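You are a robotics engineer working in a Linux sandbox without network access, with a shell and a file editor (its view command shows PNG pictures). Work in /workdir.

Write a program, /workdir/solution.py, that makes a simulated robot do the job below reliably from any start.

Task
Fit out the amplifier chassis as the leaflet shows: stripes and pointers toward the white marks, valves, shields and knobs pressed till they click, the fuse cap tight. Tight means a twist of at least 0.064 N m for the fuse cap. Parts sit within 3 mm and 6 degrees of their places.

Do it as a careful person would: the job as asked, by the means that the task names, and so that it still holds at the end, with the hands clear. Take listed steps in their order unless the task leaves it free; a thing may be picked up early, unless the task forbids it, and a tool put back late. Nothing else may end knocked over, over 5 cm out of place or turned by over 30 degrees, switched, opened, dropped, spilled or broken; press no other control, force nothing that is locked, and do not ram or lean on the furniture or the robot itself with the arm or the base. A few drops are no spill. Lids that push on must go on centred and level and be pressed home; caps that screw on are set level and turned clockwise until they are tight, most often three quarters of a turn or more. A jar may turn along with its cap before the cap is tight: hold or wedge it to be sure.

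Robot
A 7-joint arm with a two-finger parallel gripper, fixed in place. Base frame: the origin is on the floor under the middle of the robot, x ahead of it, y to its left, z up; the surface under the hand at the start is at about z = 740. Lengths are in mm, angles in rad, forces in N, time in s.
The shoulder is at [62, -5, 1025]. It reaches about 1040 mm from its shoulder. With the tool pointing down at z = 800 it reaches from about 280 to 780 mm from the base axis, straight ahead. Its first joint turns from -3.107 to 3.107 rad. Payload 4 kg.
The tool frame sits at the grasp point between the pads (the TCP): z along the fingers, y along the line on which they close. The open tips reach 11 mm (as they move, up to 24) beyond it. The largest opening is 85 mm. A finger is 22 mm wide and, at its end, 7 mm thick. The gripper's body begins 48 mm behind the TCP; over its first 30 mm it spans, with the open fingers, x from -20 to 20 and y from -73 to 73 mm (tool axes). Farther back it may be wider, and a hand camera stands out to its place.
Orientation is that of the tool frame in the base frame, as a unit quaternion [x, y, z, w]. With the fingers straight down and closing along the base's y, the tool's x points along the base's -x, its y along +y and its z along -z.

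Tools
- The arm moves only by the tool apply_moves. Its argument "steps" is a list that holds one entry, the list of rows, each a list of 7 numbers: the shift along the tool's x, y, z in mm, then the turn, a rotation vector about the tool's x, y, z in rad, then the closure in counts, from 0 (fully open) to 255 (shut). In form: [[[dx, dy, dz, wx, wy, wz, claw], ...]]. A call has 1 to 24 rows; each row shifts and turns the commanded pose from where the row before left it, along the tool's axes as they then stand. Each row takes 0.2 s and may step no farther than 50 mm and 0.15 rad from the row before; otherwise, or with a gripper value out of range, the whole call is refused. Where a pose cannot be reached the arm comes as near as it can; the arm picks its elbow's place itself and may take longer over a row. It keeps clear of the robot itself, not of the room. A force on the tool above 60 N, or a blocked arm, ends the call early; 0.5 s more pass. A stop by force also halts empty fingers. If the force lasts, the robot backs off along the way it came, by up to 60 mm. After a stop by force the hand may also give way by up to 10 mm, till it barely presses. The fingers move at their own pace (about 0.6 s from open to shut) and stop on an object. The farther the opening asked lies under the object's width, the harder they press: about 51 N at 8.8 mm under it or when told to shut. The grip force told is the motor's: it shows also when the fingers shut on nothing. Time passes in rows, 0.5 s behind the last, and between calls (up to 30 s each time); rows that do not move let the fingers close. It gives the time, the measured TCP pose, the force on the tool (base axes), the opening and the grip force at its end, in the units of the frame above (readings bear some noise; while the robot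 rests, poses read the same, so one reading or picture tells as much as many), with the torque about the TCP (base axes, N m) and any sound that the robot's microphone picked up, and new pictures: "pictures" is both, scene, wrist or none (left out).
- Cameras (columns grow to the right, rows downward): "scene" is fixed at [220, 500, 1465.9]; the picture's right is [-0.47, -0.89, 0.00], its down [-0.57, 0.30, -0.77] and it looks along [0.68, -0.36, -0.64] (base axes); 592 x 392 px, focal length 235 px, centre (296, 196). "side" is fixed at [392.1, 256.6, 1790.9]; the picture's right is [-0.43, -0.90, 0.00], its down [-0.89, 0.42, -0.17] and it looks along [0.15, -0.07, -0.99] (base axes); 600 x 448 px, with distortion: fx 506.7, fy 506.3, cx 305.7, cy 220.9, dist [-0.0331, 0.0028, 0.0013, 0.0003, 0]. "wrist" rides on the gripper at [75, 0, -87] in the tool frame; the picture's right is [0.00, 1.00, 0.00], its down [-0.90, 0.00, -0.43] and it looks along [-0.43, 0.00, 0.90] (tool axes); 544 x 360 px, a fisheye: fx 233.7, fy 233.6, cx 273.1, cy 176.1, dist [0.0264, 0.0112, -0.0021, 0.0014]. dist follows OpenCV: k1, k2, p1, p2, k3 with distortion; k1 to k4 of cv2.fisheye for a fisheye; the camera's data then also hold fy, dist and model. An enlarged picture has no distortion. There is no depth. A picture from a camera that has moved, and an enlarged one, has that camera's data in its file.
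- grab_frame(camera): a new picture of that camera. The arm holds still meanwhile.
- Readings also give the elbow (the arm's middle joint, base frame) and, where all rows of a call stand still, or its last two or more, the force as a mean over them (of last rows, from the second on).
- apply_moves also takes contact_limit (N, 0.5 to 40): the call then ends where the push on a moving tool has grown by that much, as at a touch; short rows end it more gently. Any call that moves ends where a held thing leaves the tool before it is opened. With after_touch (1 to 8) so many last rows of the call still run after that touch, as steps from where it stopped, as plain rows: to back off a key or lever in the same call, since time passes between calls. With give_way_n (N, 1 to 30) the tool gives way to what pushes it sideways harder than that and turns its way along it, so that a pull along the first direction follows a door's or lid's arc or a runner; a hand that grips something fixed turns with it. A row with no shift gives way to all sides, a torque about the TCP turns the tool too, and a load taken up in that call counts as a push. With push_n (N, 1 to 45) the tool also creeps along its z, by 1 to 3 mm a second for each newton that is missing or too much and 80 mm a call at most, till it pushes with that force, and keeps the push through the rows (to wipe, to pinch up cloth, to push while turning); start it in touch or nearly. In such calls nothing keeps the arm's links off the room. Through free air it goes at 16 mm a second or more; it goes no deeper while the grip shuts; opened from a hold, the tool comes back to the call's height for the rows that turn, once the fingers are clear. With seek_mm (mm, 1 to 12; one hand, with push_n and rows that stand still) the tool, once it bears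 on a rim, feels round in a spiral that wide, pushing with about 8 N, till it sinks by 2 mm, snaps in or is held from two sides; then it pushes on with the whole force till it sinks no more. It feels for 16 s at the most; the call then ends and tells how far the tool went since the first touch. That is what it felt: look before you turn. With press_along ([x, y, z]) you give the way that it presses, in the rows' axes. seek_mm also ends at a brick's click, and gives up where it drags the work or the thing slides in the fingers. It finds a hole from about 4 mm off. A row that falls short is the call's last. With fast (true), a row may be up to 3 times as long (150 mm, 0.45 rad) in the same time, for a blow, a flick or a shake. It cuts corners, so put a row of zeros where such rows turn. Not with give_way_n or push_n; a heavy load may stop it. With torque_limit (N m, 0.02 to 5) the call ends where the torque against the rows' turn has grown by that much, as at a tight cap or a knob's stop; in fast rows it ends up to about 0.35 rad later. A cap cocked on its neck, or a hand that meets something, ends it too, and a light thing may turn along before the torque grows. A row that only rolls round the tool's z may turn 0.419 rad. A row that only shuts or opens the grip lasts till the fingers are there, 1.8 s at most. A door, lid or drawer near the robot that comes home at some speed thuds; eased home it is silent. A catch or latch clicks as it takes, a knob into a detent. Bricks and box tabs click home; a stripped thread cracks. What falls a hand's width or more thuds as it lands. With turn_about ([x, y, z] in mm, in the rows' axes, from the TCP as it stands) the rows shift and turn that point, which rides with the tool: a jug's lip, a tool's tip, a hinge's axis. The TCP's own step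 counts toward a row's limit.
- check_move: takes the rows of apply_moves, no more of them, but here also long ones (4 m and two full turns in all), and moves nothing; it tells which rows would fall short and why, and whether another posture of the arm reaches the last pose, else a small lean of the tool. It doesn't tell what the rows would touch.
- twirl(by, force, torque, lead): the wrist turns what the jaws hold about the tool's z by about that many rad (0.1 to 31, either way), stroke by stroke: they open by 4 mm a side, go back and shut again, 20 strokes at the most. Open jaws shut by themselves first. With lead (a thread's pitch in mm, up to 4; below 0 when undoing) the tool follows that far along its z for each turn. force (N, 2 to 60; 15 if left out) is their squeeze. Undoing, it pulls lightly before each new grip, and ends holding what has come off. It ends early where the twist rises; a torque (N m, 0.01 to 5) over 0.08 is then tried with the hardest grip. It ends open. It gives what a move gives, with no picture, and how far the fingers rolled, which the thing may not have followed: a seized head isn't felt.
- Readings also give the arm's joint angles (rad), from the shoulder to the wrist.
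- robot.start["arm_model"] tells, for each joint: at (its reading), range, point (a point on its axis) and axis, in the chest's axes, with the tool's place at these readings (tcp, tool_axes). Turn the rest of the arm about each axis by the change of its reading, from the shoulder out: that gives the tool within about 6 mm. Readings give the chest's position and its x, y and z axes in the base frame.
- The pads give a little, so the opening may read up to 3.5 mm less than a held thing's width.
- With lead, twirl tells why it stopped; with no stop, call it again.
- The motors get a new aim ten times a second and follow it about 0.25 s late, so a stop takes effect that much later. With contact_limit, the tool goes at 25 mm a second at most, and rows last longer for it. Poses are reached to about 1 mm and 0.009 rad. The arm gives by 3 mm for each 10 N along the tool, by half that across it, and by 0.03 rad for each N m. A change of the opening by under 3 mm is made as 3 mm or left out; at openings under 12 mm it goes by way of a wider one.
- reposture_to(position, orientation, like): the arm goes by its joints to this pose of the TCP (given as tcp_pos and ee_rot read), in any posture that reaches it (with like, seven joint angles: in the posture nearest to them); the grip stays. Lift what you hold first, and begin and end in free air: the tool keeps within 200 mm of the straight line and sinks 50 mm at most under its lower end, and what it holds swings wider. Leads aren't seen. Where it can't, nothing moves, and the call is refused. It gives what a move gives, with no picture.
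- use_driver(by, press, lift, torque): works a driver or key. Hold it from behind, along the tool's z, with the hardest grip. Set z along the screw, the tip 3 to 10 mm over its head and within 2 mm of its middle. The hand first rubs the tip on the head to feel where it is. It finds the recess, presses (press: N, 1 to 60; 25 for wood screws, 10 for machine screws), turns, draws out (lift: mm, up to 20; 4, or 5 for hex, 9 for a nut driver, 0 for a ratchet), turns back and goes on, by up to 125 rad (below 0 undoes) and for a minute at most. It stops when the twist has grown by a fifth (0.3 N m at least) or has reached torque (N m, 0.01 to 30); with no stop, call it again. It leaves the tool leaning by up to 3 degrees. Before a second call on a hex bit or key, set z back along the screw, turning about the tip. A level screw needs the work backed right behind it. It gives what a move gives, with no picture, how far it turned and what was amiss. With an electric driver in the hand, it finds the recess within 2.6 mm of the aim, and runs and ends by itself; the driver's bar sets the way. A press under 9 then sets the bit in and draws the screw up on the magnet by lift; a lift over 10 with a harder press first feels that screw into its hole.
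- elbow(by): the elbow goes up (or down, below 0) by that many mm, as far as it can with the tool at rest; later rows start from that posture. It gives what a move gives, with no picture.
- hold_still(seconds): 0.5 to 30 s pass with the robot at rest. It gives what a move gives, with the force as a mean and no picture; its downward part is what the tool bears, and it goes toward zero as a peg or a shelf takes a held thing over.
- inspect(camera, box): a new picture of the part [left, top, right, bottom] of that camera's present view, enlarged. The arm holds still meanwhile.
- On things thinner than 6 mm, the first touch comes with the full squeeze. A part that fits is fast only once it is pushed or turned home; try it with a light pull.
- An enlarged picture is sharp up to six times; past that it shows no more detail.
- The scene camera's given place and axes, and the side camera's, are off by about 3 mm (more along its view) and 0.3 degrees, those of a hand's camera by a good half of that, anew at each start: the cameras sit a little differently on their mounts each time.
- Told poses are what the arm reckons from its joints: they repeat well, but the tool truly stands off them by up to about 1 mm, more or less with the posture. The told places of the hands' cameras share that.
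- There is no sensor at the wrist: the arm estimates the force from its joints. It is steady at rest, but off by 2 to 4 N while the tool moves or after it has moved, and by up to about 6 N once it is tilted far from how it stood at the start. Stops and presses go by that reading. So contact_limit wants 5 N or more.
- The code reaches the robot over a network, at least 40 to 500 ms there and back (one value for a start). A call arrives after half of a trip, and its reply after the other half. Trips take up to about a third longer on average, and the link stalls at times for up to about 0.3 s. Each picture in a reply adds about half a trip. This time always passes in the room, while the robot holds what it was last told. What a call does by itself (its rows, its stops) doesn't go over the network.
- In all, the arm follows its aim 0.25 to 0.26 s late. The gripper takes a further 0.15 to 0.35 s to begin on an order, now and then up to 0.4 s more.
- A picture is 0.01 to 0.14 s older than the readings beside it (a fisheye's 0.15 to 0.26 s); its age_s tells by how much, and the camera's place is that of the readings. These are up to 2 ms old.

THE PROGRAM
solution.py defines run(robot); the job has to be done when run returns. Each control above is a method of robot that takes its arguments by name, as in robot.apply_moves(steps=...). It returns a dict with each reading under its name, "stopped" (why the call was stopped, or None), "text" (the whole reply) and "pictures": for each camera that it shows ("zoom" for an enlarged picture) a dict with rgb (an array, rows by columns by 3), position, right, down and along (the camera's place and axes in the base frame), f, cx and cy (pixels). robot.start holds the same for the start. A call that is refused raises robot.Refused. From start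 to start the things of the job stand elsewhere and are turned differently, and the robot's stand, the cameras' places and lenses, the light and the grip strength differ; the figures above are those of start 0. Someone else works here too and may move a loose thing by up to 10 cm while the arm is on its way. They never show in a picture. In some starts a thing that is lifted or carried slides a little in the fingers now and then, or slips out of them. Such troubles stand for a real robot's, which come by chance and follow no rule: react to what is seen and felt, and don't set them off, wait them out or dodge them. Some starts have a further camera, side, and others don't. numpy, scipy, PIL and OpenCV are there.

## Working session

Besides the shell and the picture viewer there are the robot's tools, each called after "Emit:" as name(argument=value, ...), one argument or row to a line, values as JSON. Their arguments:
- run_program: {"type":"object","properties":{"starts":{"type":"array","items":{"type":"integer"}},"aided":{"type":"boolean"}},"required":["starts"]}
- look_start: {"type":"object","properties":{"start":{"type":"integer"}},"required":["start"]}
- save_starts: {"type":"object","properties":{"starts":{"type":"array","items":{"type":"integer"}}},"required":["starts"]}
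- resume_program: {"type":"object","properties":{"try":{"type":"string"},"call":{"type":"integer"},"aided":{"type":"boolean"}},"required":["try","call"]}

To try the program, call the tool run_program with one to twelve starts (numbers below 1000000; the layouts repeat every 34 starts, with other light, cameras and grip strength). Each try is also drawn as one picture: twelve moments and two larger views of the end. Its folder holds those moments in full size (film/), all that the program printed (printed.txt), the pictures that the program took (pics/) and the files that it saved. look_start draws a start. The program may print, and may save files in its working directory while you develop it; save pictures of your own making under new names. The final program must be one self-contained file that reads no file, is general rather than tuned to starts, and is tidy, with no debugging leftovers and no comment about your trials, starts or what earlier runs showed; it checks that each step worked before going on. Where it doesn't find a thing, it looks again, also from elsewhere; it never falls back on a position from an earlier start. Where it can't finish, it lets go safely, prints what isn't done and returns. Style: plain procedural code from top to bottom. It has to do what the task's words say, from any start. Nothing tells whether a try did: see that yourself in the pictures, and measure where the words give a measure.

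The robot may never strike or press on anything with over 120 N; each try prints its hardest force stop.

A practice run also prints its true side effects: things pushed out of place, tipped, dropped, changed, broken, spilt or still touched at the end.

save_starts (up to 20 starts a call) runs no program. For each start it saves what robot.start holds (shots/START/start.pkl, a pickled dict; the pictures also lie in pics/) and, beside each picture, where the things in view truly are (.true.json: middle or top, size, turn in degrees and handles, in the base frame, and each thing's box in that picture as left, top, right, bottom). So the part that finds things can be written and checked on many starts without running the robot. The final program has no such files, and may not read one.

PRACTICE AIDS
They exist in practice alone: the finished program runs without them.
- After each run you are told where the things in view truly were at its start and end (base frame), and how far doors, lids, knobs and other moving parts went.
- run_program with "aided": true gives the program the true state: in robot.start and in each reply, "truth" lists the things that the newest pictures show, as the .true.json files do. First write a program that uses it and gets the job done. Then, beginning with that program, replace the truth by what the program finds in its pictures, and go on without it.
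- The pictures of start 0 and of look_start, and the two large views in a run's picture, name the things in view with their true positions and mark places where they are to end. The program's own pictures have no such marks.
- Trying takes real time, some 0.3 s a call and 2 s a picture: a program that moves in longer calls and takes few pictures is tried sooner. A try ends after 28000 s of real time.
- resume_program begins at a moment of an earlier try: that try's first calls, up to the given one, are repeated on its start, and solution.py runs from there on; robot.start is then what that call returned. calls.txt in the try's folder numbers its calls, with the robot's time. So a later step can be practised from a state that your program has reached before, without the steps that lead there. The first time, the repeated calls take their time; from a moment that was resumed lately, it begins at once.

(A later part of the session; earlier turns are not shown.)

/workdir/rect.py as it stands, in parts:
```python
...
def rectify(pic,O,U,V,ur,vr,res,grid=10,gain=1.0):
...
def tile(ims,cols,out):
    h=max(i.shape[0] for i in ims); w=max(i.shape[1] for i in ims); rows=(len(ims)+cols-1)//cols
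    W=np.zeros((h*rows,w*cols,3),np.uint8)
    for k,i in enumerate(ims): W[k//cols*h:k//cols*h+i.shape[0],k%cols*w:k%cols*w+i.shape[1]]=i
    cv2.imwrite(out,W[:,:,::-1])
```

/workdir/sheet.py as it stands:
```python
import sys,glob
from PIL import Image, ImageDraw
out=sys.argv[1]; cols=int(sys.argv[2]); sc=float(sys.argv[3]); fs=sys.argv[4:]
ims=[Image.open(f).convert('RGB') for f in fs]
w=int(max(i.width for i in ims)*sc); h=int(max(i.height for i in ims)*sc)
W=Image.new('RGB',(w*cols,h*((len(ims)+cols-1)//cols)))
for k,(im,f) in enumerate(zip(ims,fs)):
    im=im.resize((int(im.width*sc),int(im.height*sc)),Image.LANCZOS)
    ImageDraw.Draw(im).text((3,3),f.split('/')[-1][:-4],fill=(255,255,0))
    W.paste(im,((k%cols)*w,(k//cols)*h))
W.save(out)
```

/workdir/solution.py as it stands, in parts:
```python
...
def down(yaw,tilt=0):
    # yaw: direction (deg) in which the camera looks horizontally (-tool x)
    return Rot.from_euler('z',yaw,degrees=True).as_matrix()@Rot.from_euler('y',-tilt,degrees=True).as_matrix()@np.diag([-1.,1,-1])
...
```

View /workdir/tmp/a.png

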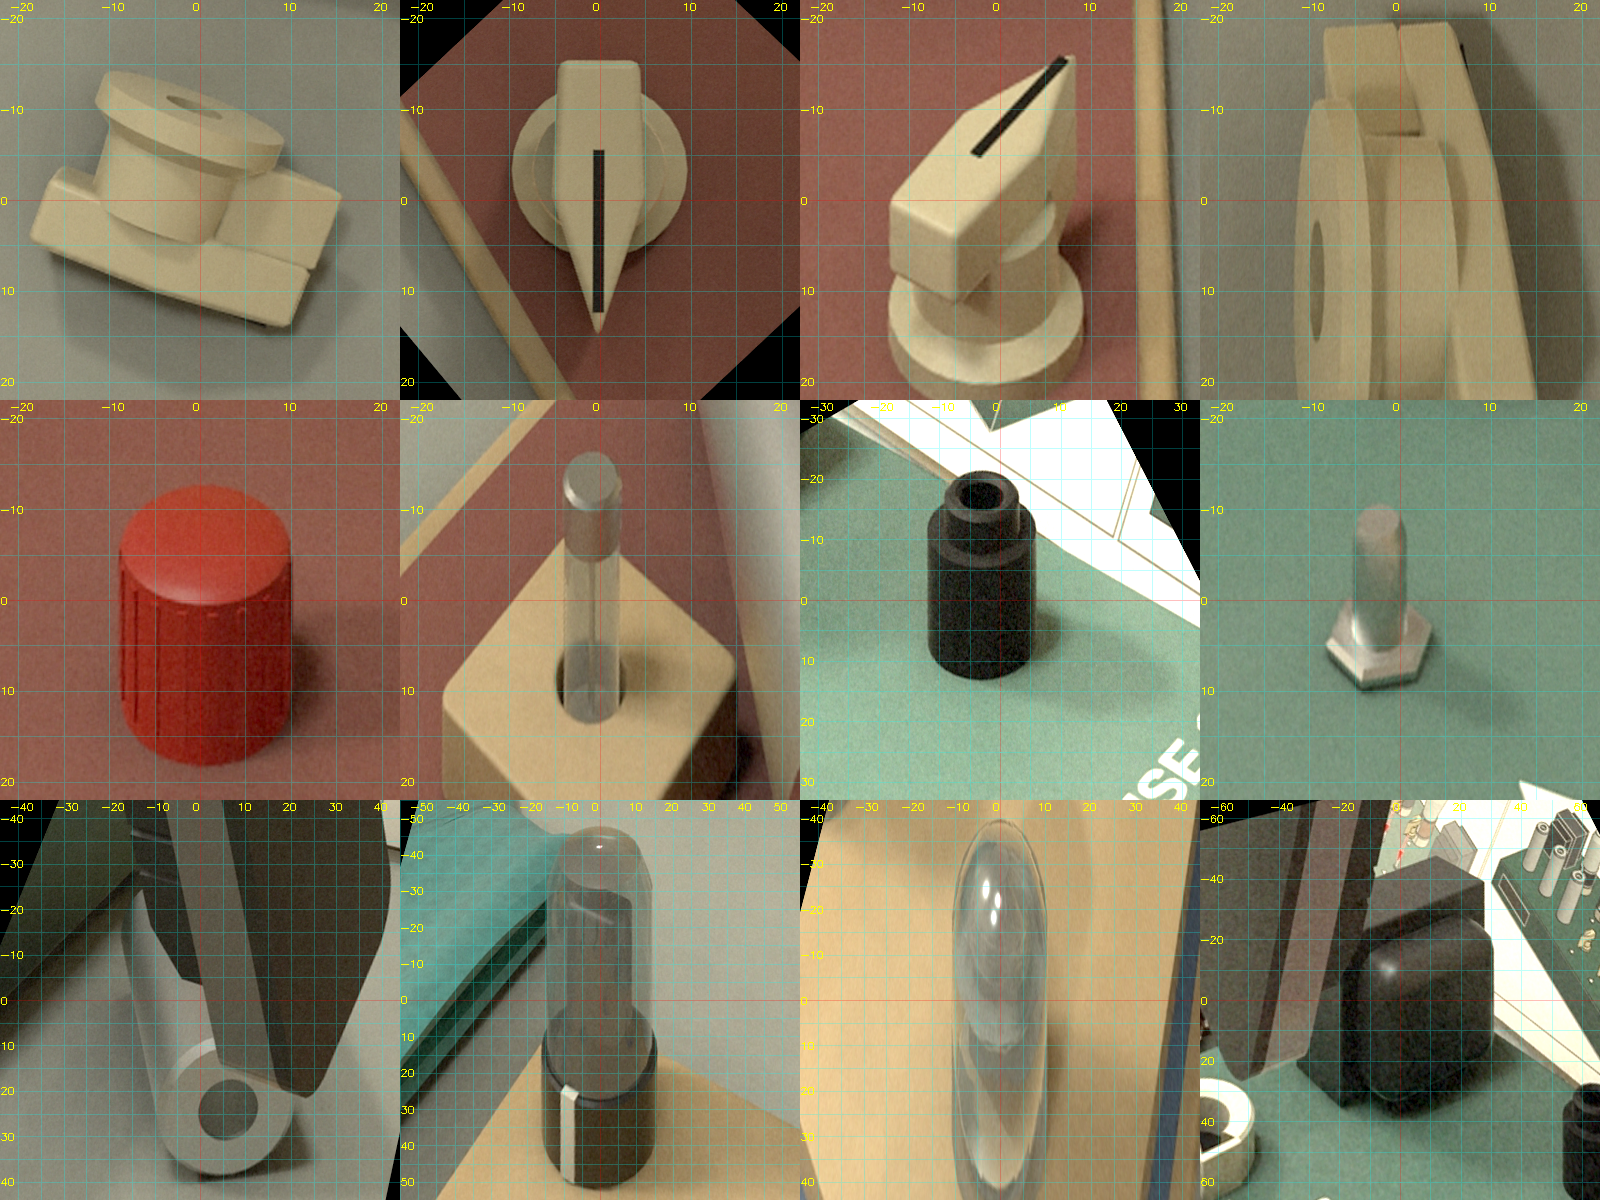

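View /workdir/tmp/b.png

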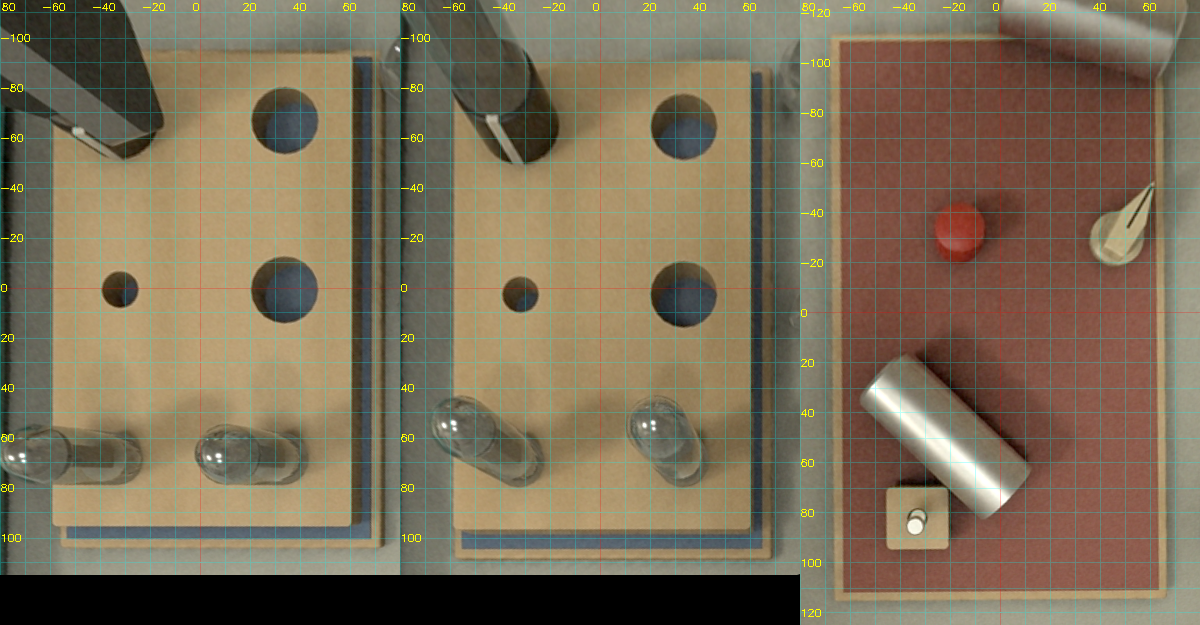

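```bash
cd /workdir
python3 - <<'EOF'
import pickle,numpy as np
from scipy.spatial.transform import Rotation as Rot
np.set_printoptions(precision=2,suppress=True,linewidth=150)
for s in (0,1,2,3):
    d=pickle.load(open(f'shots/{s}/start.pkl','rb')); m=d['arm_model']
    T=np.eye(4); pts=[];axs=[]
    for a,p,w in zip(m['at'],m['point'],m['axis']):
        pts.append(T[:3,:3]@p+T[:3,3]); axs.append(T[:3,:3]@w)
        R=Rot.from_rotvec(-a*np.array(w)/np.linalg.norm(w)).as_matrix(); E=np.eye(4);E[:3,:3]=R;E[:3,3]=p-R@p; T=T@E
    print(np.hstack([pts,axs]) if s<2 else '', T[:3,:3]@m['tcp']+T[:3,3]); print((T[:3,:3]@np.array(m['tool_axes']).T).ravel(), np.array(m['at'])-d['joint angles'])
EOF
cat /workdir/runs/008_start4/calls.txt | head -3; python3 -c "import numba" 2>&1 | tail -1; which gcc cc
```

```text
[[  60.      0.   -128.4     0.      0.      1.  ]
 [  59.95   -5.41    0.      0.      1.      0.  ]
 [  59.98  -11.77  210.42    0.      0.     -1.  ]
 [  60.02   -5.37  420.8     0.      1.     -0.  ]
 [  60.04    1.04  629.22    0.     -0.     -1.  ]
 [  59.97    1.18  735.14    0.      1.      0.  ]
 [  59.96    1.36  902.64    0.      0.     -1.  ]] [  59.97    1.3  1044.64]
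[-1. -0. -0.  0. -1. -0. -0. -0.  1.] [ 0. -0.  0.  0.  0.  0.  0.]
[[  60.      0.   -128.4     0.      0.      1.  ]
 [  60.02   -5.39    0.     -0.      1.      0.  ]
 [  59.96  -11.75  210.41    0.      0.     -1.  ]
 [  60.     -5.33  420.72   -0.      1.     -0.  ]
 [  59.91    1.    629.09    0.     -0.     -1.  ]
 [  59.96    1.2   735.07   -0.      1.     -0.  ]
 [  59.98    1.34  902.47   -0.     -0.     -1.  ]] [  59.96    1.29 1044.57]
[-1.  0.  0. -0. -1.  0.  0.  0.  1.] [ 0. -0.  0.  0.  0. -0. -0.]
 [  59.97    1.41 1044.61]
[-1. -0.  0.  0. -1.  0.  0.  0.  1.] [-0. -0. -0.  0.  0. -0. -0.]
 [  59.91    1.3  1044.6 ]
[-1.  0.  0. -0. -1. -0.  0. -0.  1.] [-0. -0. -0.  0.  0.  0. -0.]
1 1.1 s apply_moves
2 5.9 s apply_moves
3 6.1 s inspect
ModuleNotFoundError: No module named 'numba'which: no gcc in (/usr/local/sbin:/usr/local/bin:/usr/sbin:/usr/bin:/sbin:/bin)
which: no cc in (/usr/local/sbin:/usr/local/bin:/usr/sbin:/usr/bin:/sbin:/bin)
```

```bash
cd /workdir; mkdir -p src; cat > src/a_head.py <<'EOF'
"""Fits out the amplifier chassis: big valves, small valves, shields, fuse, fuse cap, knobs.

Lengths are in mm, angles in rad, forces in N. A pose is a 4x4 matrix. A part's frame has its
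origin under its foot, z along its axis, and its stripe or pointer toward -y.
"""
import cv2
import numpy as np
from scipy import ndimage, optimize
from scipy.spatial.transform import Rotation

X, Y, Z = np.eye(3)
DEG = np.pi / 180
state = {}


# ---------------------------------------------------------------- poses

def unit(v):
    v = np.asarray(v, float)
    return v / np.maximum(np.linalg.norm(v, axis=-1, keepdims=True), 1e-9)


def turn(vector):
    return Rotation.from_rotvec(np.array(vector, float)).as_matrix()


def spin(angle, axis=Z):
    return turn(np.multiply.outer(angle, axis))


def pose(position=(0, 0, 0), axes=np.eye(3)):
    position, axes = np.asarray(position, float), np.asarray(axes, float)
    T = np.zeros(np.broadcast_shapes(position.shape[:-1], axes.shape[:-2]) + (4, 4))
    T[..., :3, :3], T[..., :3, 3], T[..., 3, 3] = axes, position, 1
    return T


def inverse(T):
    R = np.swapaxes(T[..., :3, :3], -1, -2)
    return pose(-(R @ T[..., :3, 3:])[..., 0], R)


def carry(T, points):
    """The points of a frame in the frame above it."""
    points = np.asarray(points, float)
    if points.ndim == 1:
        return T[..., :3, :3] @ points + T[..., :3, 3]
    return points @ np.swapaxes(T[..., :3, :3], -1, -2) + T[..., None, :3, 3]


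def shifted(T, shift):
    return pose(T[..., :3, 3] + shift, T[..., :3, :3])


def axes_from(y, z):
    z = unit(z)
    x = unit(np.cross(y, z))
    return np.stack(np.broadcast_arrays(x, np.cross(z, x), z), -1)


def angle_between(a, b):
    return np.arccos(np.clip(np.sum(unit(a) * unit(b), -1), -1, 1))


def heading(angle):
    angle = np.asarray(angle, float)
    return np.stack([np.cos(angle), np.sin(angle), 0 * angle], -1)


def wrap(angle):
    return (angle + np.pi) % (2 * np.pi) - np.pi


def grid(*ranges):
    return np.stack(np.meshgrid(*ranges, indexing='ij'), -1).reshape(-1, len(ranges)).astype(float)
EOF
cat > src/c_arm.py <<'EOF'


# ---------------------------------------------------------------- the arm's and the hand's shape

UPPER_ARM, FOREARM, HAND = 420.8, 314.4, 309.5
JOINT_LIMIT = np.array([3.05, 2.2, 3.05, 2.53, 3.05, 2.04, 3.05])
JOINT_AXES = (Z, Y, -Z, Y, -Z, Y, -Z)
TOOL_AXES = np.diag([-1.0, -1.0, 1.0])


def arm_shape(joints):
    """Tool pose, elbow and wrist for joint angles."""
    joints = np.atleast_2d(joints)
    R, frames = np.eye(3), []
    for i, axis in enumerate(JOINT_AXES):
        R = R @ spin(joints[:, i], axis)
        frames.append(R)
    elbow = state['shoulder'] + UPPER_ARM * frames[2][:, :, 2]
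    wrist = elbow + FOREARM * frames[4][:, :, 2]
    return pose(wrist + HAND * R[:, :, 2], R @ TOOL_AXES), elbow, wrist


def arm_joints(tools, swivel, flip):
    """Joint angles for tool poses, and how far (rad) they stay from limits and from a stretched arm."""
    w = tools[:, :3, 3] - HAND * tools[:, :3, 2] - state['shoulder']
    bend = (np.sum(w * w, 1) - UPPER_ARM ** 2 - FOREARM ** 2) / (2 * UPPER_ARM * FOREARM)
    q4 = np.arccos(np.clip(bend, -1, 1))
    q3 = swivel + 0 * q4
    ahead, aside = FOREARM * np.sin(q4) * np.cos(q3), -FOREARM * np.sin(q4) * np.sin(q3)
    spare = w[:, 0] ** 2 + w[:, 1] ** 2 - aside ** 2
    out = np.sqrt(np.maximum(spare, 1))
    q2 = np.arctan2(out, w[:, 2]) - np.arctan2(ahead, UPPER_ARM + FOREARM * np.cos(q4))
    q1 = wrap(np.arctan2(w[:, 1], w[:, 0]) - np.arctan2(aside, out))
    R = spin(q1) @ spin(q2, Y) @ spin(-q3) @ spin(q4, Y)
    M = np.swapaxes(R, 1, 2) @ tools[:, :3, :3] @ TOOL_AXES
    q6 = flip * np.arccos(np.clip(M[:, 2, 2], -1, 1))
    q5 = -np.arctan2(flip * M[:, 1, 2], flip * M[:, 0, 2])
    q7 = -np.arctan2(flip * M[:, 2, 1], -flip * M[:, 2, 0])
    joints = np.stack([q1, q2, q3, q4, q5, q6, q7], 1)
    slack = np.minimum((JOINT_LIMIT - abs(joints)).min(1), q4 - 0.2)
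    return joints, np.minimum(np.minimum(slack, abs(q6) - 0.1), (out - 120) / 300)


def tip_reach(width):
    """How far the finger tips reach beyond the TCP."""
    return np.sqrt(57.5 ** 2 - (width / 2 - 5.7) ** 2) - 33


def hand_spheres(width):
    """Centres and radii of spheres that cover the hand, and which of them are the finger ends."""
    half, tip = width / 2, tip_reach(width)
    across = np.linspace(-10.5, 10.5, 5)
    ends = [(x, half + y, tip - z, 0.5) for x in across for y, z in ((0.5, 0.5), (6.5, 0.5), (0.5, 8), (0.5, 17))]
    ends += [(x, half + 10, tip - z, 3.5) for x in (-7, 0, 7) for z in (10.5, 18, 26, 33)]
    ends += [(x, half + 3.5, tip - z, 3.5) for x in (-7.5, 7.5) for z in (4, 11, 18, 25, 33)]
    spring, pivot = np.array([13.2, -77.5]), np.array([half + 7.5, tip - 44.5])
    knuckle, swing = pivot + (18, -6.5), 0.8 * (1 - width / 85)
    driver = np.array([30.6 + 32 * np.cos(swing - 0.19), -83.5 + 32 * np.sin(swing - 0.19)])
    links = [(x, *(pivot + t * (spring - pivot)), 6) for x in (-13.5, 0, 13.5) for t in (0, 0.17, 0.34, 0.55)]
    links += [(x, *(pivot + knuckle) / 2, 6) for x in (-7.5, 7.5)]
    links += [(x, *(knuckle + t * (driver - knuckle)), 7.5) for x in (-7, 7) for t in np.linspace(0, 1, 6)]
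    links += [(x, 11, -58, 10) for x in (-9, 9)] + [(0, 23, -68, 19), (0, 38, -80, 15), (52, 24, -151, 25)]
    links += [(x, 10, z, 9) for x, z in ((74, -96), (90, -103), (80, -111))]
    body = [(0, 0, z, 41) for z in (-110, -135, -165, -200, -235)]
    body += [(0, 0, -85, 27), (52, 0, -115, 13), (52, 0, -151, 25), (0, 0, -270, 50), (0, 0, -310, 58)]
    side = np.array(ends + links)
    spheres = np.vstack([side, side * (1, -1, 1, 1), body])
    is_end = np.r_[np.tile(np.arange(len(side)) < len(ends), 2), np.zeros(len(body), bool)]
    return spheres[:, :3], spheres[:, 3], is_end
EOF
cat > src/d_moves.py <<'EOF'


# ---------------------------------------------------------------- moving

def take_in(reply):
    state['reply'] = reply
    state['tool'] = pose(reply['tcp_pos'], Rotation.from_quat(reply['ee_rot']).as_matrix())
    return reply


def counts(width):
    return float(np.interp(-width, [-85.1, -64.0, -41.7, -21.6, 0], [0, 65, 130, 190, 255]))


def send(rows, **options):
    rows = [[float(v) for v in row] + [round(counts(state['opening']))] for row in rows]
    return take_in(state['robot'].apply_moves(steps=[rows], **options))


def move(target, step=30.0, swing=0.12, **options):
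    """Goes along a straight line, in rows of the given length."""
    start = state['tool']
    way = target[:3, 3] - start[:3, 3]
    twist = Rotation.from_matrix(start[:3, :3].T @ target[:3, :3]).as_rotvec()
    n = max(1, int(np.ceil(max(np.linalg.norm(way) / step, np.linalg.norm(twist) / swing))))
    rows = [[*(start[:3, :3] @ turn(twist * i / n)).T @ way / n, *twist / n] for i in range(n)]
    for first in range(0, n, 24):
        reply = send(rows[first:first + 24], **options)
        if reply['stopped']:
            break
    return reply


def set_fingers(width):
    state['opening'] = width
    return send([[0] * 6])
EOF
cat > exp1.py <<'EOF'

import pickle
np.set_printoptions(precision=2,suppress=True,linewidth=150)
def show(tag):
    r=state['reply']; extra=[l for l in r['text'].split('\n') if not l.startswith(('time_s','tcp_pos','ee_rot','ft_','gripper_w','grasp_f','joint','elbow','chest'))]
    print(tag,'t',r['time_s'],r['tcp_pos'],'F',r['ft_force'],'M',r['ft_torque'],'w',r['gripper_width'],r['grasp_force'],r['stopped'],extra,[k for k in r if k not in state['keys']])
def jump(T):
    best=None
    for sw in (0,.4,-.4):
        for fl in (1,-1):
            q,s=arm_joints(T[None],sw,fl); c=min(s[0],.3)-.2*abs(sw)-.02*abs(q[0]-state['reply']['joint angles']).sum()
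            if best is None or c>best[0]: best=(c,q[0],s[0])
    q0=np.array(state['reply']['joint angles']); n=int(np.ceil(abs(best[1]-q0).max()/1.6))
    for i in range(1,n+1):
        q=q0+(best[1]-q0)*i/n; U=arm_shape(q)[0][0] if i<n else T
        take_in(state['robot'].reposture_to(position=U[:3,3].tolist(),orientation=Rotation.from_matrix(U[:3,:3]).as_quat().tolist(),like=q.tolist()))
def down(yaw,tilt=0):
    return spin(yaw*DEG)@spin(-tilt*DEG,Y)@np.diag([-1.,1,-1])
def start(robot):
    state['robot']=robot; take_in(robot.start); state['opening']=85; state['keys']=set(robot.start); state['shoulder']=np.array([60,0,1024.8]); state['log']=[]
    w=robot.start['pictures']['wrist']; state['eye']=inverse(state['tool'])@pose(w['position'],np.stack([w['right'],w['down'],w['along']],1))
def shot(name,box):
    r=state['robot'].inspect(camera='wrist',box=box); state['log'].append((name,state['tool'],r['pictures']['zoom'],state['reply']['gripper_width']))
    pickle.dump(state['log'],open('log.pkl','wb'))
def shot_at(name,P,size):
    d=carry(inverse(state['tool']@state['eye']),np.array(P,float)); r=np.hypot(d[0],d[1]); t=np.arctan2(r,d[2]); t*=1+.0264*t*t
    u,v=273+234*t*d[0]/r,176+234*t*d[1]/r; h=size/2/np.linalg.norm(d)*234
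    shot(name,[int(max(0,u-h)),int(max(0,v-h)),int(min(544,u+h)),int(min(360,v+h))])
def look(P,yaw,dist,off=0,tilt=None):
    c=np.array(P,float)+dist*(np.cos(off*DEG)*Z-np.sin(off*DEG)*heading(yaw*DEG))
    R=down(yaw,off-10 if tilt is None else tilt); jump(pose(c-R@state['eye'][:3,3],R))
EOF
cat > body.py <<'EOF'
def run(robot):
    start(robot)
    C=pose([573,105,780],spin(-91*DEG))
    for i,(yaw,off) in enumerate(((180,0),(90,0),(-90,0),(90,35),(-90,35),(180,25),(20,35))):
        for j,x in enumerate((-85,85)):
            P=carry(C,[x,0,0.]); look(P,yaw,270,off); shot_at('ch%d%d'%(i,j),P,190)
    show('looked')
    # power valve from the rack
    R=down(180)
    jump(pose([610,342,950],R)); set_fingers(48); show('open')
    move(pose([610,342,828],R)); show('at valve')
    set_fingers(0); show('shut')
    shot_at('held0',[610,342,800],110)
    move(pose([610,342,940],R)); show('lifted')
    shot_at('held1',[610,342,910],110)
    S=carry(C,[0,42,0.]); R=down(179)
    jump(pose([S[0],S[1],940],R)); show('over')
    move(pose([S[0],S[1],880],R)); show('hover'); shot_at('hover',[S[0],S[1],810],130)
    move(pose([S[0],S[1],880],R)); show('hover again')
EOF
cat src/a_head.py src/c_arm.py src/d_moves.py exp1.py body.py > solution.py
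```

```text
(no output)
```

Emit:
run_program(
  starts=[8],
)

```text
start 8: the program ran to its end; ended at 102 s after 49 calls; force stops 0; side effects: wj power0 is still touched; picture: runs/009_start8/film.png
truly, at the start (base frame, mm): amplifier chassis middle [573.0, 105.0, 789.0], turned -91.0 degrees; power valve middle [610.0, 342.0, 793.0], turned -90.0 degrees; power valve middle [678.0, 408.0, 793.0], turned -90.0 degrees; rectifier valve middle [678.0, 342.0, 800.0], turned -90.0 degrees; preamp valve middle [610.0, 408.0, 783.0], turned -90.0 degrees; valve shield middle [682.0, -114.0, 759.0], turned 86.0 degrees; preamp valve middle [542.0, 408.0, 783.0], turned -90.0 degrees; valve shield middle [619.0, -109.0, 759.0], turned 86.0 degrees; preamp valve middle [542.0, 342.0, 783.0], turned -90.0 degrees; valve shield middle [703.0, -361.0, 754.0], turned 133.0 degrees; pointer knob middle [695.0, -169.0, 758.0], turned 39.0 degrees; pointer knob middle [706.0, -226.0, 758.0], turned 44.0 degrees; fuse cap middle [563.0, -122.0, 757.0], turned 180.0 degrees; shield board middle [609.0, -186.0, 749.0], turned -94.0 degrees
truly, at the end (base frame, mm): amplifier chassis middle [573.0, 105.0, 789.0], turned -91.0 degrees; cartridge fuse middle [531.0, -148.0, 764.0], turned -94.0 degrees; power valve middle [616.0, 104.0, 845.0], turned -91.0 degrees; power valve middle [678.0, 408.0, 793.0], turned -90.0 degrees; rectifier valve middle [678.0, 342.0, 800.0], turned -90.0 degrees; preamp valve middle [610.0, 408.0, 783.0], turned -90.0 degrees; valve shield middle [682.0, -114.0, 759.0], turned 86.0 degrees; preamp valve middle [542.0, 408.0, 783.0], turned -90.0 degrees; valve shield middle [619.0, -109.0, 759.0], turned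 86.0 degrees; preamp valve middle [542.0, 342.0, 783.0], turned -90.0 degrees; valve shield middle [703.0, -361.0, 754.0], turned 133.0 degrees; pointer knob middle [695.0, -169.0, 758.0], turned 39.0 degrees; pointer knob middle [706.0, -226.0, 758.0], turned 44.0 degrees; fuse cap middle [563.0, -122.0, 757.0], turned 180.0 degrees; amplifier leaflet middle [847.0, 71.0, 873.0], turned -91.0 degrees; valve rack middle [610.0, 375.0, 750.0], turned -90.0 degrees
looked t 84.5 [524.7, 2.4, 954.8] F [0.4, 1.9, 0.4] M [-0.18, 0.2, -0.14] w 85.1 0.1 None [] []
open t 93.1 [610.2, 341.7, 950.1] F [-1.1, 1.9, -1.5] M [-0.25, -0.1, -0.07] w 48.5 0.0 None ['mean force: [-1.05, 1.93, -1.57]'] ['mean force', "joints allow a turn about the tool's z of"]
at valve t 94.7 [609.5, 342.5, 827.4] F [-1.4, 3.0, 1.6] M [-0.5, -0.12, -0.1] w 48.5 0.2 None [] ["joints allow a turn about the tool's z of"]
shut t 96.0 [609.4, 342.7, 828.1] F [-1.1, 2.8, 1.8] M [-0.45, -0.06, -0.09] w 28.9 50.7 None ['mean force: [-1.21, 2.81, 1.56]'] ['mean force', "joints allow a turn about the tool's z of"]
lifted t 97.7 [609.8, 342.1, 939.4] F [0.9, 2.1, -0.9] M [-0.32, 0.15, -0.07] w 28.9 50.5 None [] ["joints allow a turn about the tool's z of"]
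over t 100.0 [614.4, 103.8, 940.2] F [-0.7, 2.7, 0.6] M [-0.41, 0.0, -0.05] w 28.9 50.6 None [] []
hover t 101.2 [615.8, 104.8, 879.6] F [-1.5, 2.1, 1.2] M [-0.34, -0.13, -0.06] w 28.9 51.1 None [] ["joints allow a turn about the tool's z of"]
hover again t 102.3 [614.7, 104.0, 879.8] F [-1.4, 2.6, -2.0] M [-0.4, -0.13, -0.09] w 28.9 51.4 None [] ["joints allow a turn about the tool's z of"]
```

```bash
cd /workdir
cat > body.py <<'EOF'
def run(robot):
    state['robot']=robot; take_in(robot.start); state['opening']=0; state['keys']=set(robot.start); state['shoulder']=np.array([60,0,1024.8])
    def dz(d,step=2,**o): move(shifted(state['tool'],[0,0,-d]),step,**o)
    dz(22,5,contact_limit=6); show('touch')
    send([[0]*6]*2); show('still')
    send([[0]*6]*2); show('still')
    for i in range(14):
        dz(1.5,1.5); show('step')
        if state['reply']['ft_force'][2]>45: break
    send([[0]*6]*2); show('still')
    print(state['reply']['text'])
    set_fingers(45); show('open')
    dz(-80,20)
EOF
cat src/a_head.py src/c_arm.py src/d_moves.py exp1.py body.py > solution.py; F=(runs/009_start8/pics/*zoom.png); python3 sheet.py tmp/a.png 3 1 "${F[@]:14:3}"
```

```text
(no output)
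```

Emit:
resume_program(
  try="runs/009_start8",
  call=49,
)

```text
start 8: the program ran to its end; ended at 122 s after 20 calls; force stops 0; side effects: none; picture: runs/010_start8/film.png
truly, at the start (base frame, mm): amplifier chassis middle [573.0, 105.0, 789.0], turned -91.0 degrees; power valve middle [610.0, 342.0, 793.0], turned -90.0 degrees; power valve middle [678.0, 408.0, 793.0], turned -90.0 degrees; rectifier valve middle [678.0, 342.0, 800.0], turned -90.0 degrees; preamp valve middle [610.0, 408.0, 783.0], turned -90.0 degrees; valve shield middle [682.0, -114.0, 759.0], turned 86.0 degrees; preamp valve middle [542.0, 408.0, 783.0], turned -90.0 degrees; valve shield middle [619.0, -109.0, 759.0], turned 86.0 degrees; preamp valve middle [542.0, 342.0, 783.0], turned -90.0 degrees; valve shield middle [703.0, -361.0, 754.0], turned 133.0 degrees; pointer knob middle [695.0, -169.0, 758.0], turned 39.0 degrees; pointer knob middle [706.0, -226.0, 758.0], turned 44.0 degrees; fuse cap middle [563.0, -122.0, 757.0], turned 180.0 degrees; shield board middle [609.0, -186.0, 749.0], turned -94.0 degrees
truly, at the end (base frame, mm): amplifier chassis middle [573.0, 105.0, 789.0], turned -91.0 degrees; cartridge fuse middle [531.0, -148.0, 764.0], turned -94.0 degrees; power valve middle [617.0, 105.0, 832.0], turned -91.0 degrees; power valve middle [678.0, 408.0, 793.0], turned -90.0 degrees; rectifier valve middle [678.0, 342.0, 800.0], turned -90.0 degrees; preamp valve middle [610.0, 408.0, 783.0], turned -90.0 degrees; valve shield middle [682.0, -114.0, 759.0], turned 86.0 degrees; preamp valve middle [542.0, 408.0, 783.0], turned -90.0 degrees; valve shield middle [619.0, -109.0, 759.0], turned 86.0 degrees; preamp valve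 middle [542.0, 342.0, 783.0], turned -90.0 degrees; valve shield middle [703.0, -361.0, 754.0], turned 133.0 degrees; pointer knob middle [695.0, -169.0, 758.0], turned 39.0 degrees; pointer knob middle [706.0, -226.0, 758.0], turned 44.0 degrees; fuse cap middle [563.0, -122.0, 757.0], turned 180.0 degrees; amplifier leaflet middle [847.0, 71.0, 873.0], turned -91.0 degrees; valve rack middle [610.0, 375.0, 750.0], turned -90.0 degrees
'stopped in row 4']
still t 104.8 [614.6, 105.6, 875.0] F [-0.7, 4.6, 0.8] M [-0.23, 0.16, -0.04] w 28.9 50.8 None ['mean force: [-0.67, 4.39, 0.45]'] ['mean force']
still t 105.8 [614.6, 105.5, 875.0] F [-0.6, 4.9, 0.9] M [-0.21, 0.17, -0.03] w 28.9 51.6 None ['mean force: [-0.65, 4.85, 0.87]'] ['mean force']
step t 106.8 [614.9, 105.4, 874.8] F [-1.3, 5.1, 2.8] M [-0.18, 0.21, -0.03] w 28.9 50.7 None [] []
step t 107.6 [614.8, 105.3, 874.6] F [-1.6, 5.0, 3.1] M [-0.09, 0.12, 0.0] w 28.9 51.2 None [] []
step t 108.5 [614.6, 105.2, 874.3] F [-3.6, 5.8, 8.1] M [-0.27, 0.14, 0.01] w 28.9 50.5 None [] []
step t 109.4 [614.7, 105.3, 874.2] F [-4.5, 5.3, 9.8] M [-0.29, 0.21, 0.01] w 28.9 50.8 None [] []
step t 110.3 [615.1, 105.2, 871.3] F [-1.4, 5.6, 9.9] M [-0.33, 0.51, -0.03] w 28.9 50.9 None [] []
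step t 111.1 [614.9, 105.2, 871.2] F [-1.9, 5.8, 12.1] M [-0.45, 0.41, -0.02] w 28.9 50.5 None [] []
step t 112.0 [615.2, 105.1, 870.9] F [-4.4, 3.4, 12.5] M [-0.11, 0.12, -0.02] w 28.9 50.4 None [] []
step t 112.9 [615.2, 105.2, 870.8] F [-4.6, 3.4, 14.1] M [-0.11, 0.18, -0.03] w 28.9 50.4 None [] []
step t 113.8 [615.3, 105.2, 870.3] F [-4.7, 2.9, 16.6] M [-0.1, 0.24, -0.03] w 28.9 50.8 None [] []
step t 114.6 [616.2, 105.1, 869.8] F [-5.4, 3.7, 19.1] M [-0.22, 0.15, -0.01] w 28.9 50.6 None [] []
step t 115.5 [617.3, 104.9, 869.5] F [-4.9, 5.7, 19.6] M [-0.52, 0.18, -0.01] w 28.9 50.4 None [] []
step t 116.3 [616.8, 105.2, 866.3] F [-4.1, 4.3, 16.7] M [-0.31, -0.13, 0.01] w 28.9 50.6 None ['heard: snap'] ['heard']
step t 117.2 [616.8, 105.2, 866.3] F [-4.8, 4.0, 18.7] M [-0.31, -0.09, 0.0] w 28.9 50.6 None [] []
step t 118.0 [616.8, 105.3, 866.3] F [-5.8, 3.9, 21.8] M [-0.32, -0.05, 0.01] w 28.9 50.7 None [] []
still t 119.1 [616.8, 105.3, 866.3] F [-5.9, 3.8, 21.7] M [-0.33, -0.05, 0.02] w 28.9 50.1 None ['mean force: [-5.86, 3.87, 21.74]'] ['mean force']
time_s: 119.1
tcp_pos: [616.8, 105.3, 866.3]
ee_rot: [1.0, -0.009, 0.005, -0.003]
ft_force: [-5.9, 3.8, 21.7]
mean force: [-5.86, 3.87, 21.74]
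ft_torque: [-0.33, -0.05, 0.02]
gripper_width: 28.9
grasp_force: 50.1
joint angles: [0.169, 0.761, -0.023, 1.323, 0.014, 1.045, -0.209]
elbow: [347.0, 44.0, 1330.1]
joints allow a turn about the tool's z of: [3.491, -3.84]
chest position: [-0.6, 0.0, 1024.9]
chest axes: [[1.0, 0.0, 0.0005], [0.0, 1.0, 0.0], [-0.0005, 0.0, 1.0]]
open t 120.8 [616.8, 105.1, 866.3] F [-2.2, 4.9, 2.1] M [-0.63, -0.17, 0.03] w 45.1 0.1 None ['mean force: [-2.43, 4.48, 2.41]'] ['mean force']
```

View /workdir/tmp/a.png

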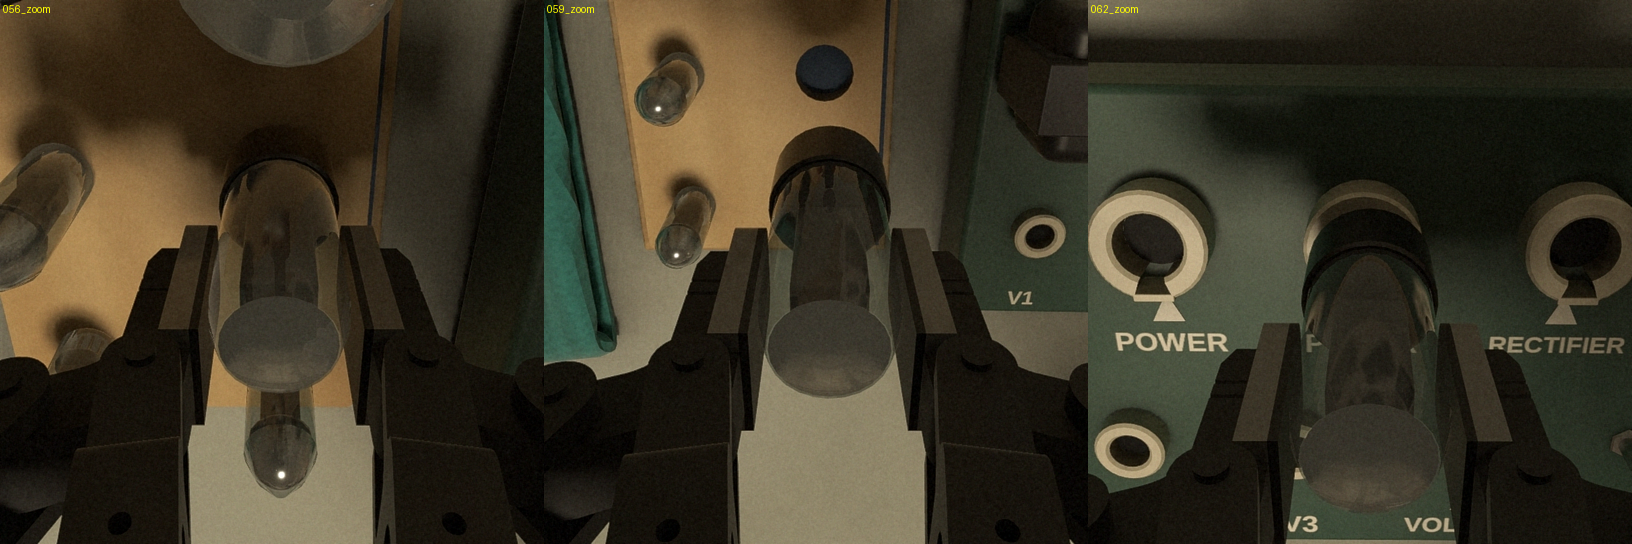

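```bash
cd /workdir
cat > calib1.py <<'EOF'
exec(open('src/a_head.py').read())
import pickle
np.set_printoptions(precision=2,suppress=True,linewidth=150)
from rect import rectify,tile
L=[l for l in pickle.load(open('runs/009_start8/log.pkl','rb')) if l[0].startswith('ch')]
C=pose([573,105,780],spin(-91*DEG))
ims=[]
for k in (0,6,8,12):
    pic=L[k][2]
    for P,h in (([-63,42,17],24),([-82,-38,14],16)):
        ims.append(rectify(pic,carry(C,P),C[:3,0],-C[:3,1],(-h,h),(-h,h),h/200,0,1.3))
tile(ims,4,'tmp/a.png')
EOF
python3 calib1.py
```

```text
(no output)
```

View /workdir/tmp/a.png

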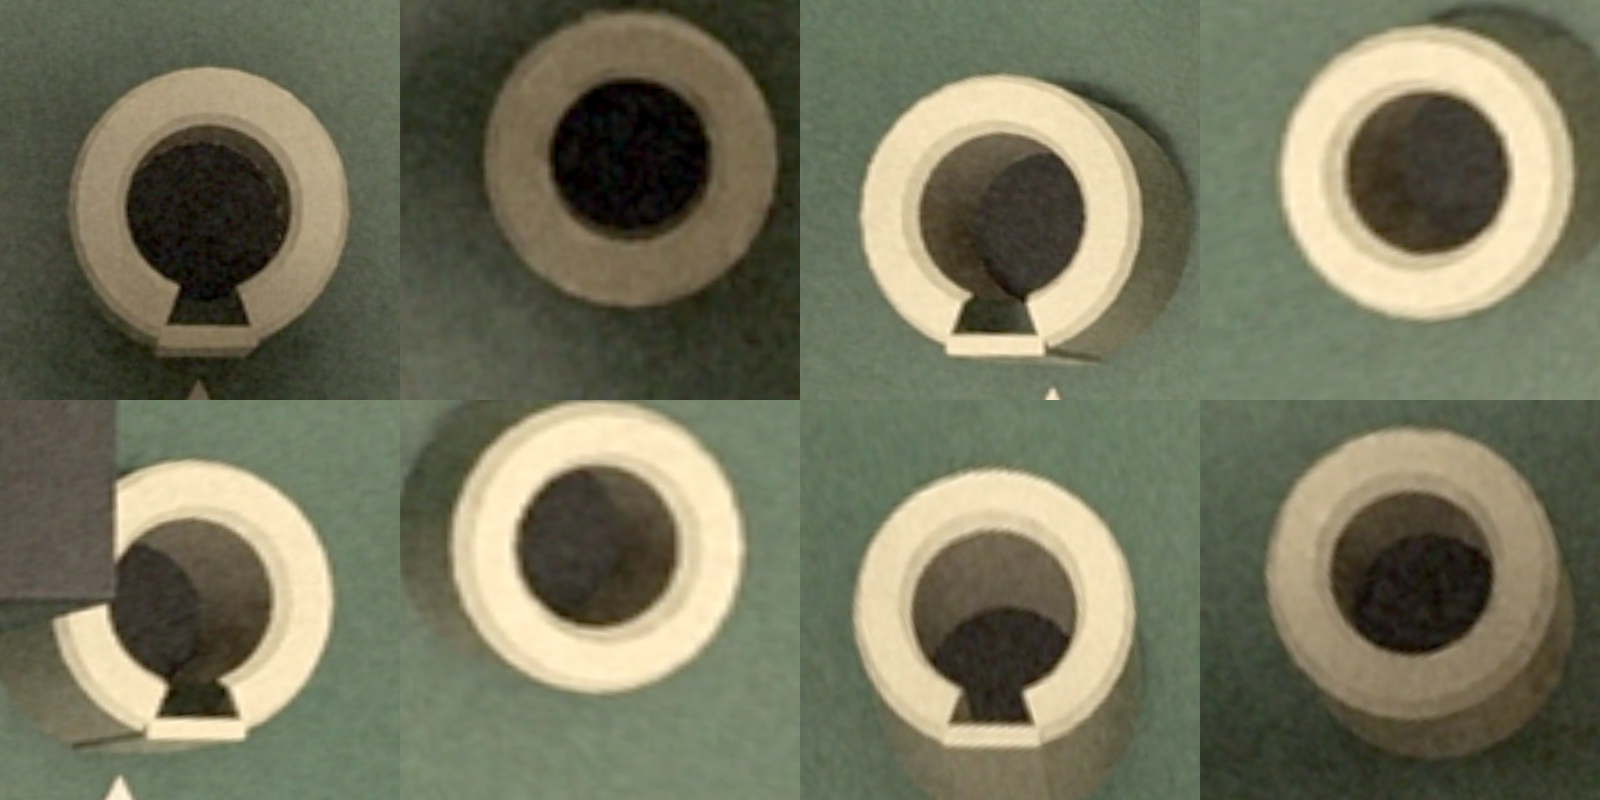

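```bash
cd /workdir; cat > calib2.py <<'EOF'
exec(open('src/a_head.py').read())
import pickle,sys
np.set_printoptions(precision=2,suppress=True,linewidth=150)
L=[l for l in pickle.load(open('runs/009_start8/log.pkl','rb')) if l[0].startswith('ch')]
def campose(p):
    U,_,V=np.linalg.svd(np.stack([p['right'],p['down'],p['along']],1)); return pose(p['position'],U@V)
g0=dict(o0=-63,o1=0,o2=63,oy=42,oz=16.5,oR=17,or_=10,n0=-140,n1=-82,n2=-24,ny=-38,nz=12,nR=11.7,nr=6.5,t0=-63,t1=0,t2=63,t3=36,t4=91,ta=20.5,tb=10.5,tc=-60,td=-70.5,tw=5.5,tw2=5.5,hx=170,hy=85,hz=-1)
names=list(g0)
def model(v):
    g=dict(zip(names,v)); P=[];N=[]
    a=np.linspace(-55,235,24)*DEG; h=heading(a)
    for i in range(3):
        c=np.array([g['o%d'%i],g['oy'],g['oz']]); P+=[c+g['oR']*h,c+g['or_']*h]; N+=[h,-h]
    h=heading(np.arange(20)*18*DEG)
    for i in range(3):
        c=np.array([g['n%d'%i],g['ny'],g['nz']]); P+=[c+g['nR']*h,c+g['nr']*h]; N+=[h,-h]
    t=np.linspace(.2,.8,5)[:,None]
    for i in range(5):
        x=g['t%d'%i]; a,b,w=(g['ta'],g['tb'],g['tw']) if i<3 else (g['tc'],g['td'],g['tw2'])
        c=np.array([[x,a,0],[x-w,b,0],[x+w,b,0]])
        for k in range(3):
            e=c[(k+1)%3]-c[k]; P.append(c[k]+t*e); N.append(np.tile(unit(np.cross(e,Z)),(5,1)))
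    t=np.linspace(.05,.95,30)[:,None]
    c=np.array([[-g['hx'],-g['hy'],g['hz']],[g['hx'],-g['hy'],g['hz']],[g['hx'],g['hy'],g['hz']],[-g['hx'],g['hy'],g['hz']]])
    for k in range(4):
        e=c[(k+1)%4]-c[k]; P.append(c[k]+t*e); N.append(np.tile(-unit(np.cross(e,Z)),(30,1)))
    return np.vstack(P),np.vstack(N)
def vec(v): return pose(v[:3],turn(v[3:6]/200))
C0=pose([573.5,105,780],spin(-91*DEG))
nv=len(L); ng=len(names)
def proj(x,k,P):
    pic=L[k][2]; cam=campose(pic)@vec(x[6:12])@vec(x[12+ng+6*k:18+ng+6*k]); d=carry(inverse(cam)@C0@vec(x[:6]),P)
    return d[:,:2]/d[:,2:]*pic['f']+[pic['cx'],pic['cy']]
x=np.r_[np.zeros(12),list(g0.values()),np.zeros(6*nv)]; x0=x.copy()
sig=np.r_[5,5,5,5,5,5,3,3,3,1,1,1,np.full(ng,5),np.tile([.3,.3,.3,.15,.15,.15],nv)]
G=[cv2.GaussianBlur(l[2]['rgb'].astype(np.float32).mean(2),(0,0),.8) for l in L]
for reach in (9,7,5,3,3,2):
    P,N=model(x[12:12+ng]); obs=[]
    for k in range(nv):
        q=proj(x,k,P); t=unit(proj(x,k,P+np.cross(Z,N))-q); n=np.c_[t[:,1],-t[:,0]]; n*=np.sign(np.sum(n*(proj(x,k,P+N)-q),1))[:,None]
        s=np.arange(-reach,reach+.1,.25); S=q[:,None]+s[None,:,None]*n[:,None]
        def smp(S): return cv2.remap(G[k],S[...,0].astype(np.float32),S[...,1].astype(np.float32),cv2.INTER_CUBIC)
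        d=sum(smp(S-n[:,None]+j*t[:,None])-smp(S+n[:,None]+j*t[:,None]) for j in (-1,0,1))/3
        i=d.argmax(1); ok=(d.max(1)>12)&(i>0)&(i<len(s)-1)&(q.min(1)>12)&(q.max(1)<532)
        cam=carry(inverse(C0),L[k][2]['position']); ok[-120:]&=(np.sum((cam-P[-120:])*N[-120:],1)>10)
        obs.append((ok,n[ok],S[np.arange(len(q)),i][ok]))
    def res(x):
        P,N=model(x[12:12+ng])
        return np.r_[np.concatenate([np.sum((proj(x,k,P[o])-e)*n,1) for k,(o,n,e) in enumerate(obs)]),(x-x0)/sig*.5]
    r=optimize.least_squares(res,x,loss='cauchy',f_scale=.5,max_nfev=6); x=r.x
    print(reach,len(r.fun),np.median(abs(r.fun)))
print('chassis',x[:6],'eye',x[6:12]); print({n:round(float(v),2) for n,v in zip(names,x[12:12+ng])}); print(x[12+ng:].reshape(-1,6))
EOF
time python3 calib2.py
```

```text
9 3157 1.5183811833627074
7 3343 0.7590375337556458
5 3260 0.5932946574152504
3 2986 0.36968700263894083
3 3045 0.338007771936065
2 2869 0.22023333571375348
chassis [-0.63 -0.7  -0.11 -1.24 -0.54 -1.22] eye [-0.79  0.49 -1.5   0.52 -0.14 -0.61]
{'o0': -62.86, 'o1': -1.62, 'o2': 61.64, 'oy': 41.95, 'oz': 14.95, 'oR': 17.08, 'or_': 10.08, 'n0': -137.53, 'n1': -80.01, 'n2': -23.77, 'ny': -35.39, 'nz': 10.67, 'nR': 11.82, 'nr': 6.69, 't0': -62.37, 't1': -0.34, 't2': 61.38, 't3': 35.94, 't4': 90.85, 'ta': 20.86, 'tb': 11.94, 'tc': -59.69, 'td': -70.1, 'tw': 5.66, 'tw2': 6.01, 'hx': 171.02, 'hy': 85.7, 'hz': 0.36}
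[[-0.28  0.2  -0.17 -0.02 -0.1  -0.01]
 [ 0.38  0.17 -0.02 -0.21  0.2   0.15]
 [-0.18  0.54 -0.05 -0.41 -0.16 -0.01]
 [-0.31  0.27  0.24 -0.37 -0.31 -0.06]
 [ 0.    0.35  0.01 -0.33  0.16 -0.1 ]
 [ 0.48  0.94 -0.44 -0.68  0.37  0.24]
 [-0.18 -0.32  0.09  0.12 -0.11 -0.04]
 [-0.06 -0.48 -0.2   0.51 -0.02 -0.13]
 [ 0.07  0.06 -0.35  0.22  0.43 -0.25]
 [-0.36 -0.75  0.02  0.96  0.07 -0.2 ]
 [-0.22 -0.07 -0.05  0.28 -0.15  0.03]
 [ 0.16 -0.19 -0.04  0.39  0.27 -0.01]
 [ 0.37 -0.17 -0.09  0.16  0.19 -0.07]
 [-0.48 -0.04 -0.21  0.08 -0.38 -0.08]]
real	0m4.092s
user	0m5.128s
sys	0m0.108s
```

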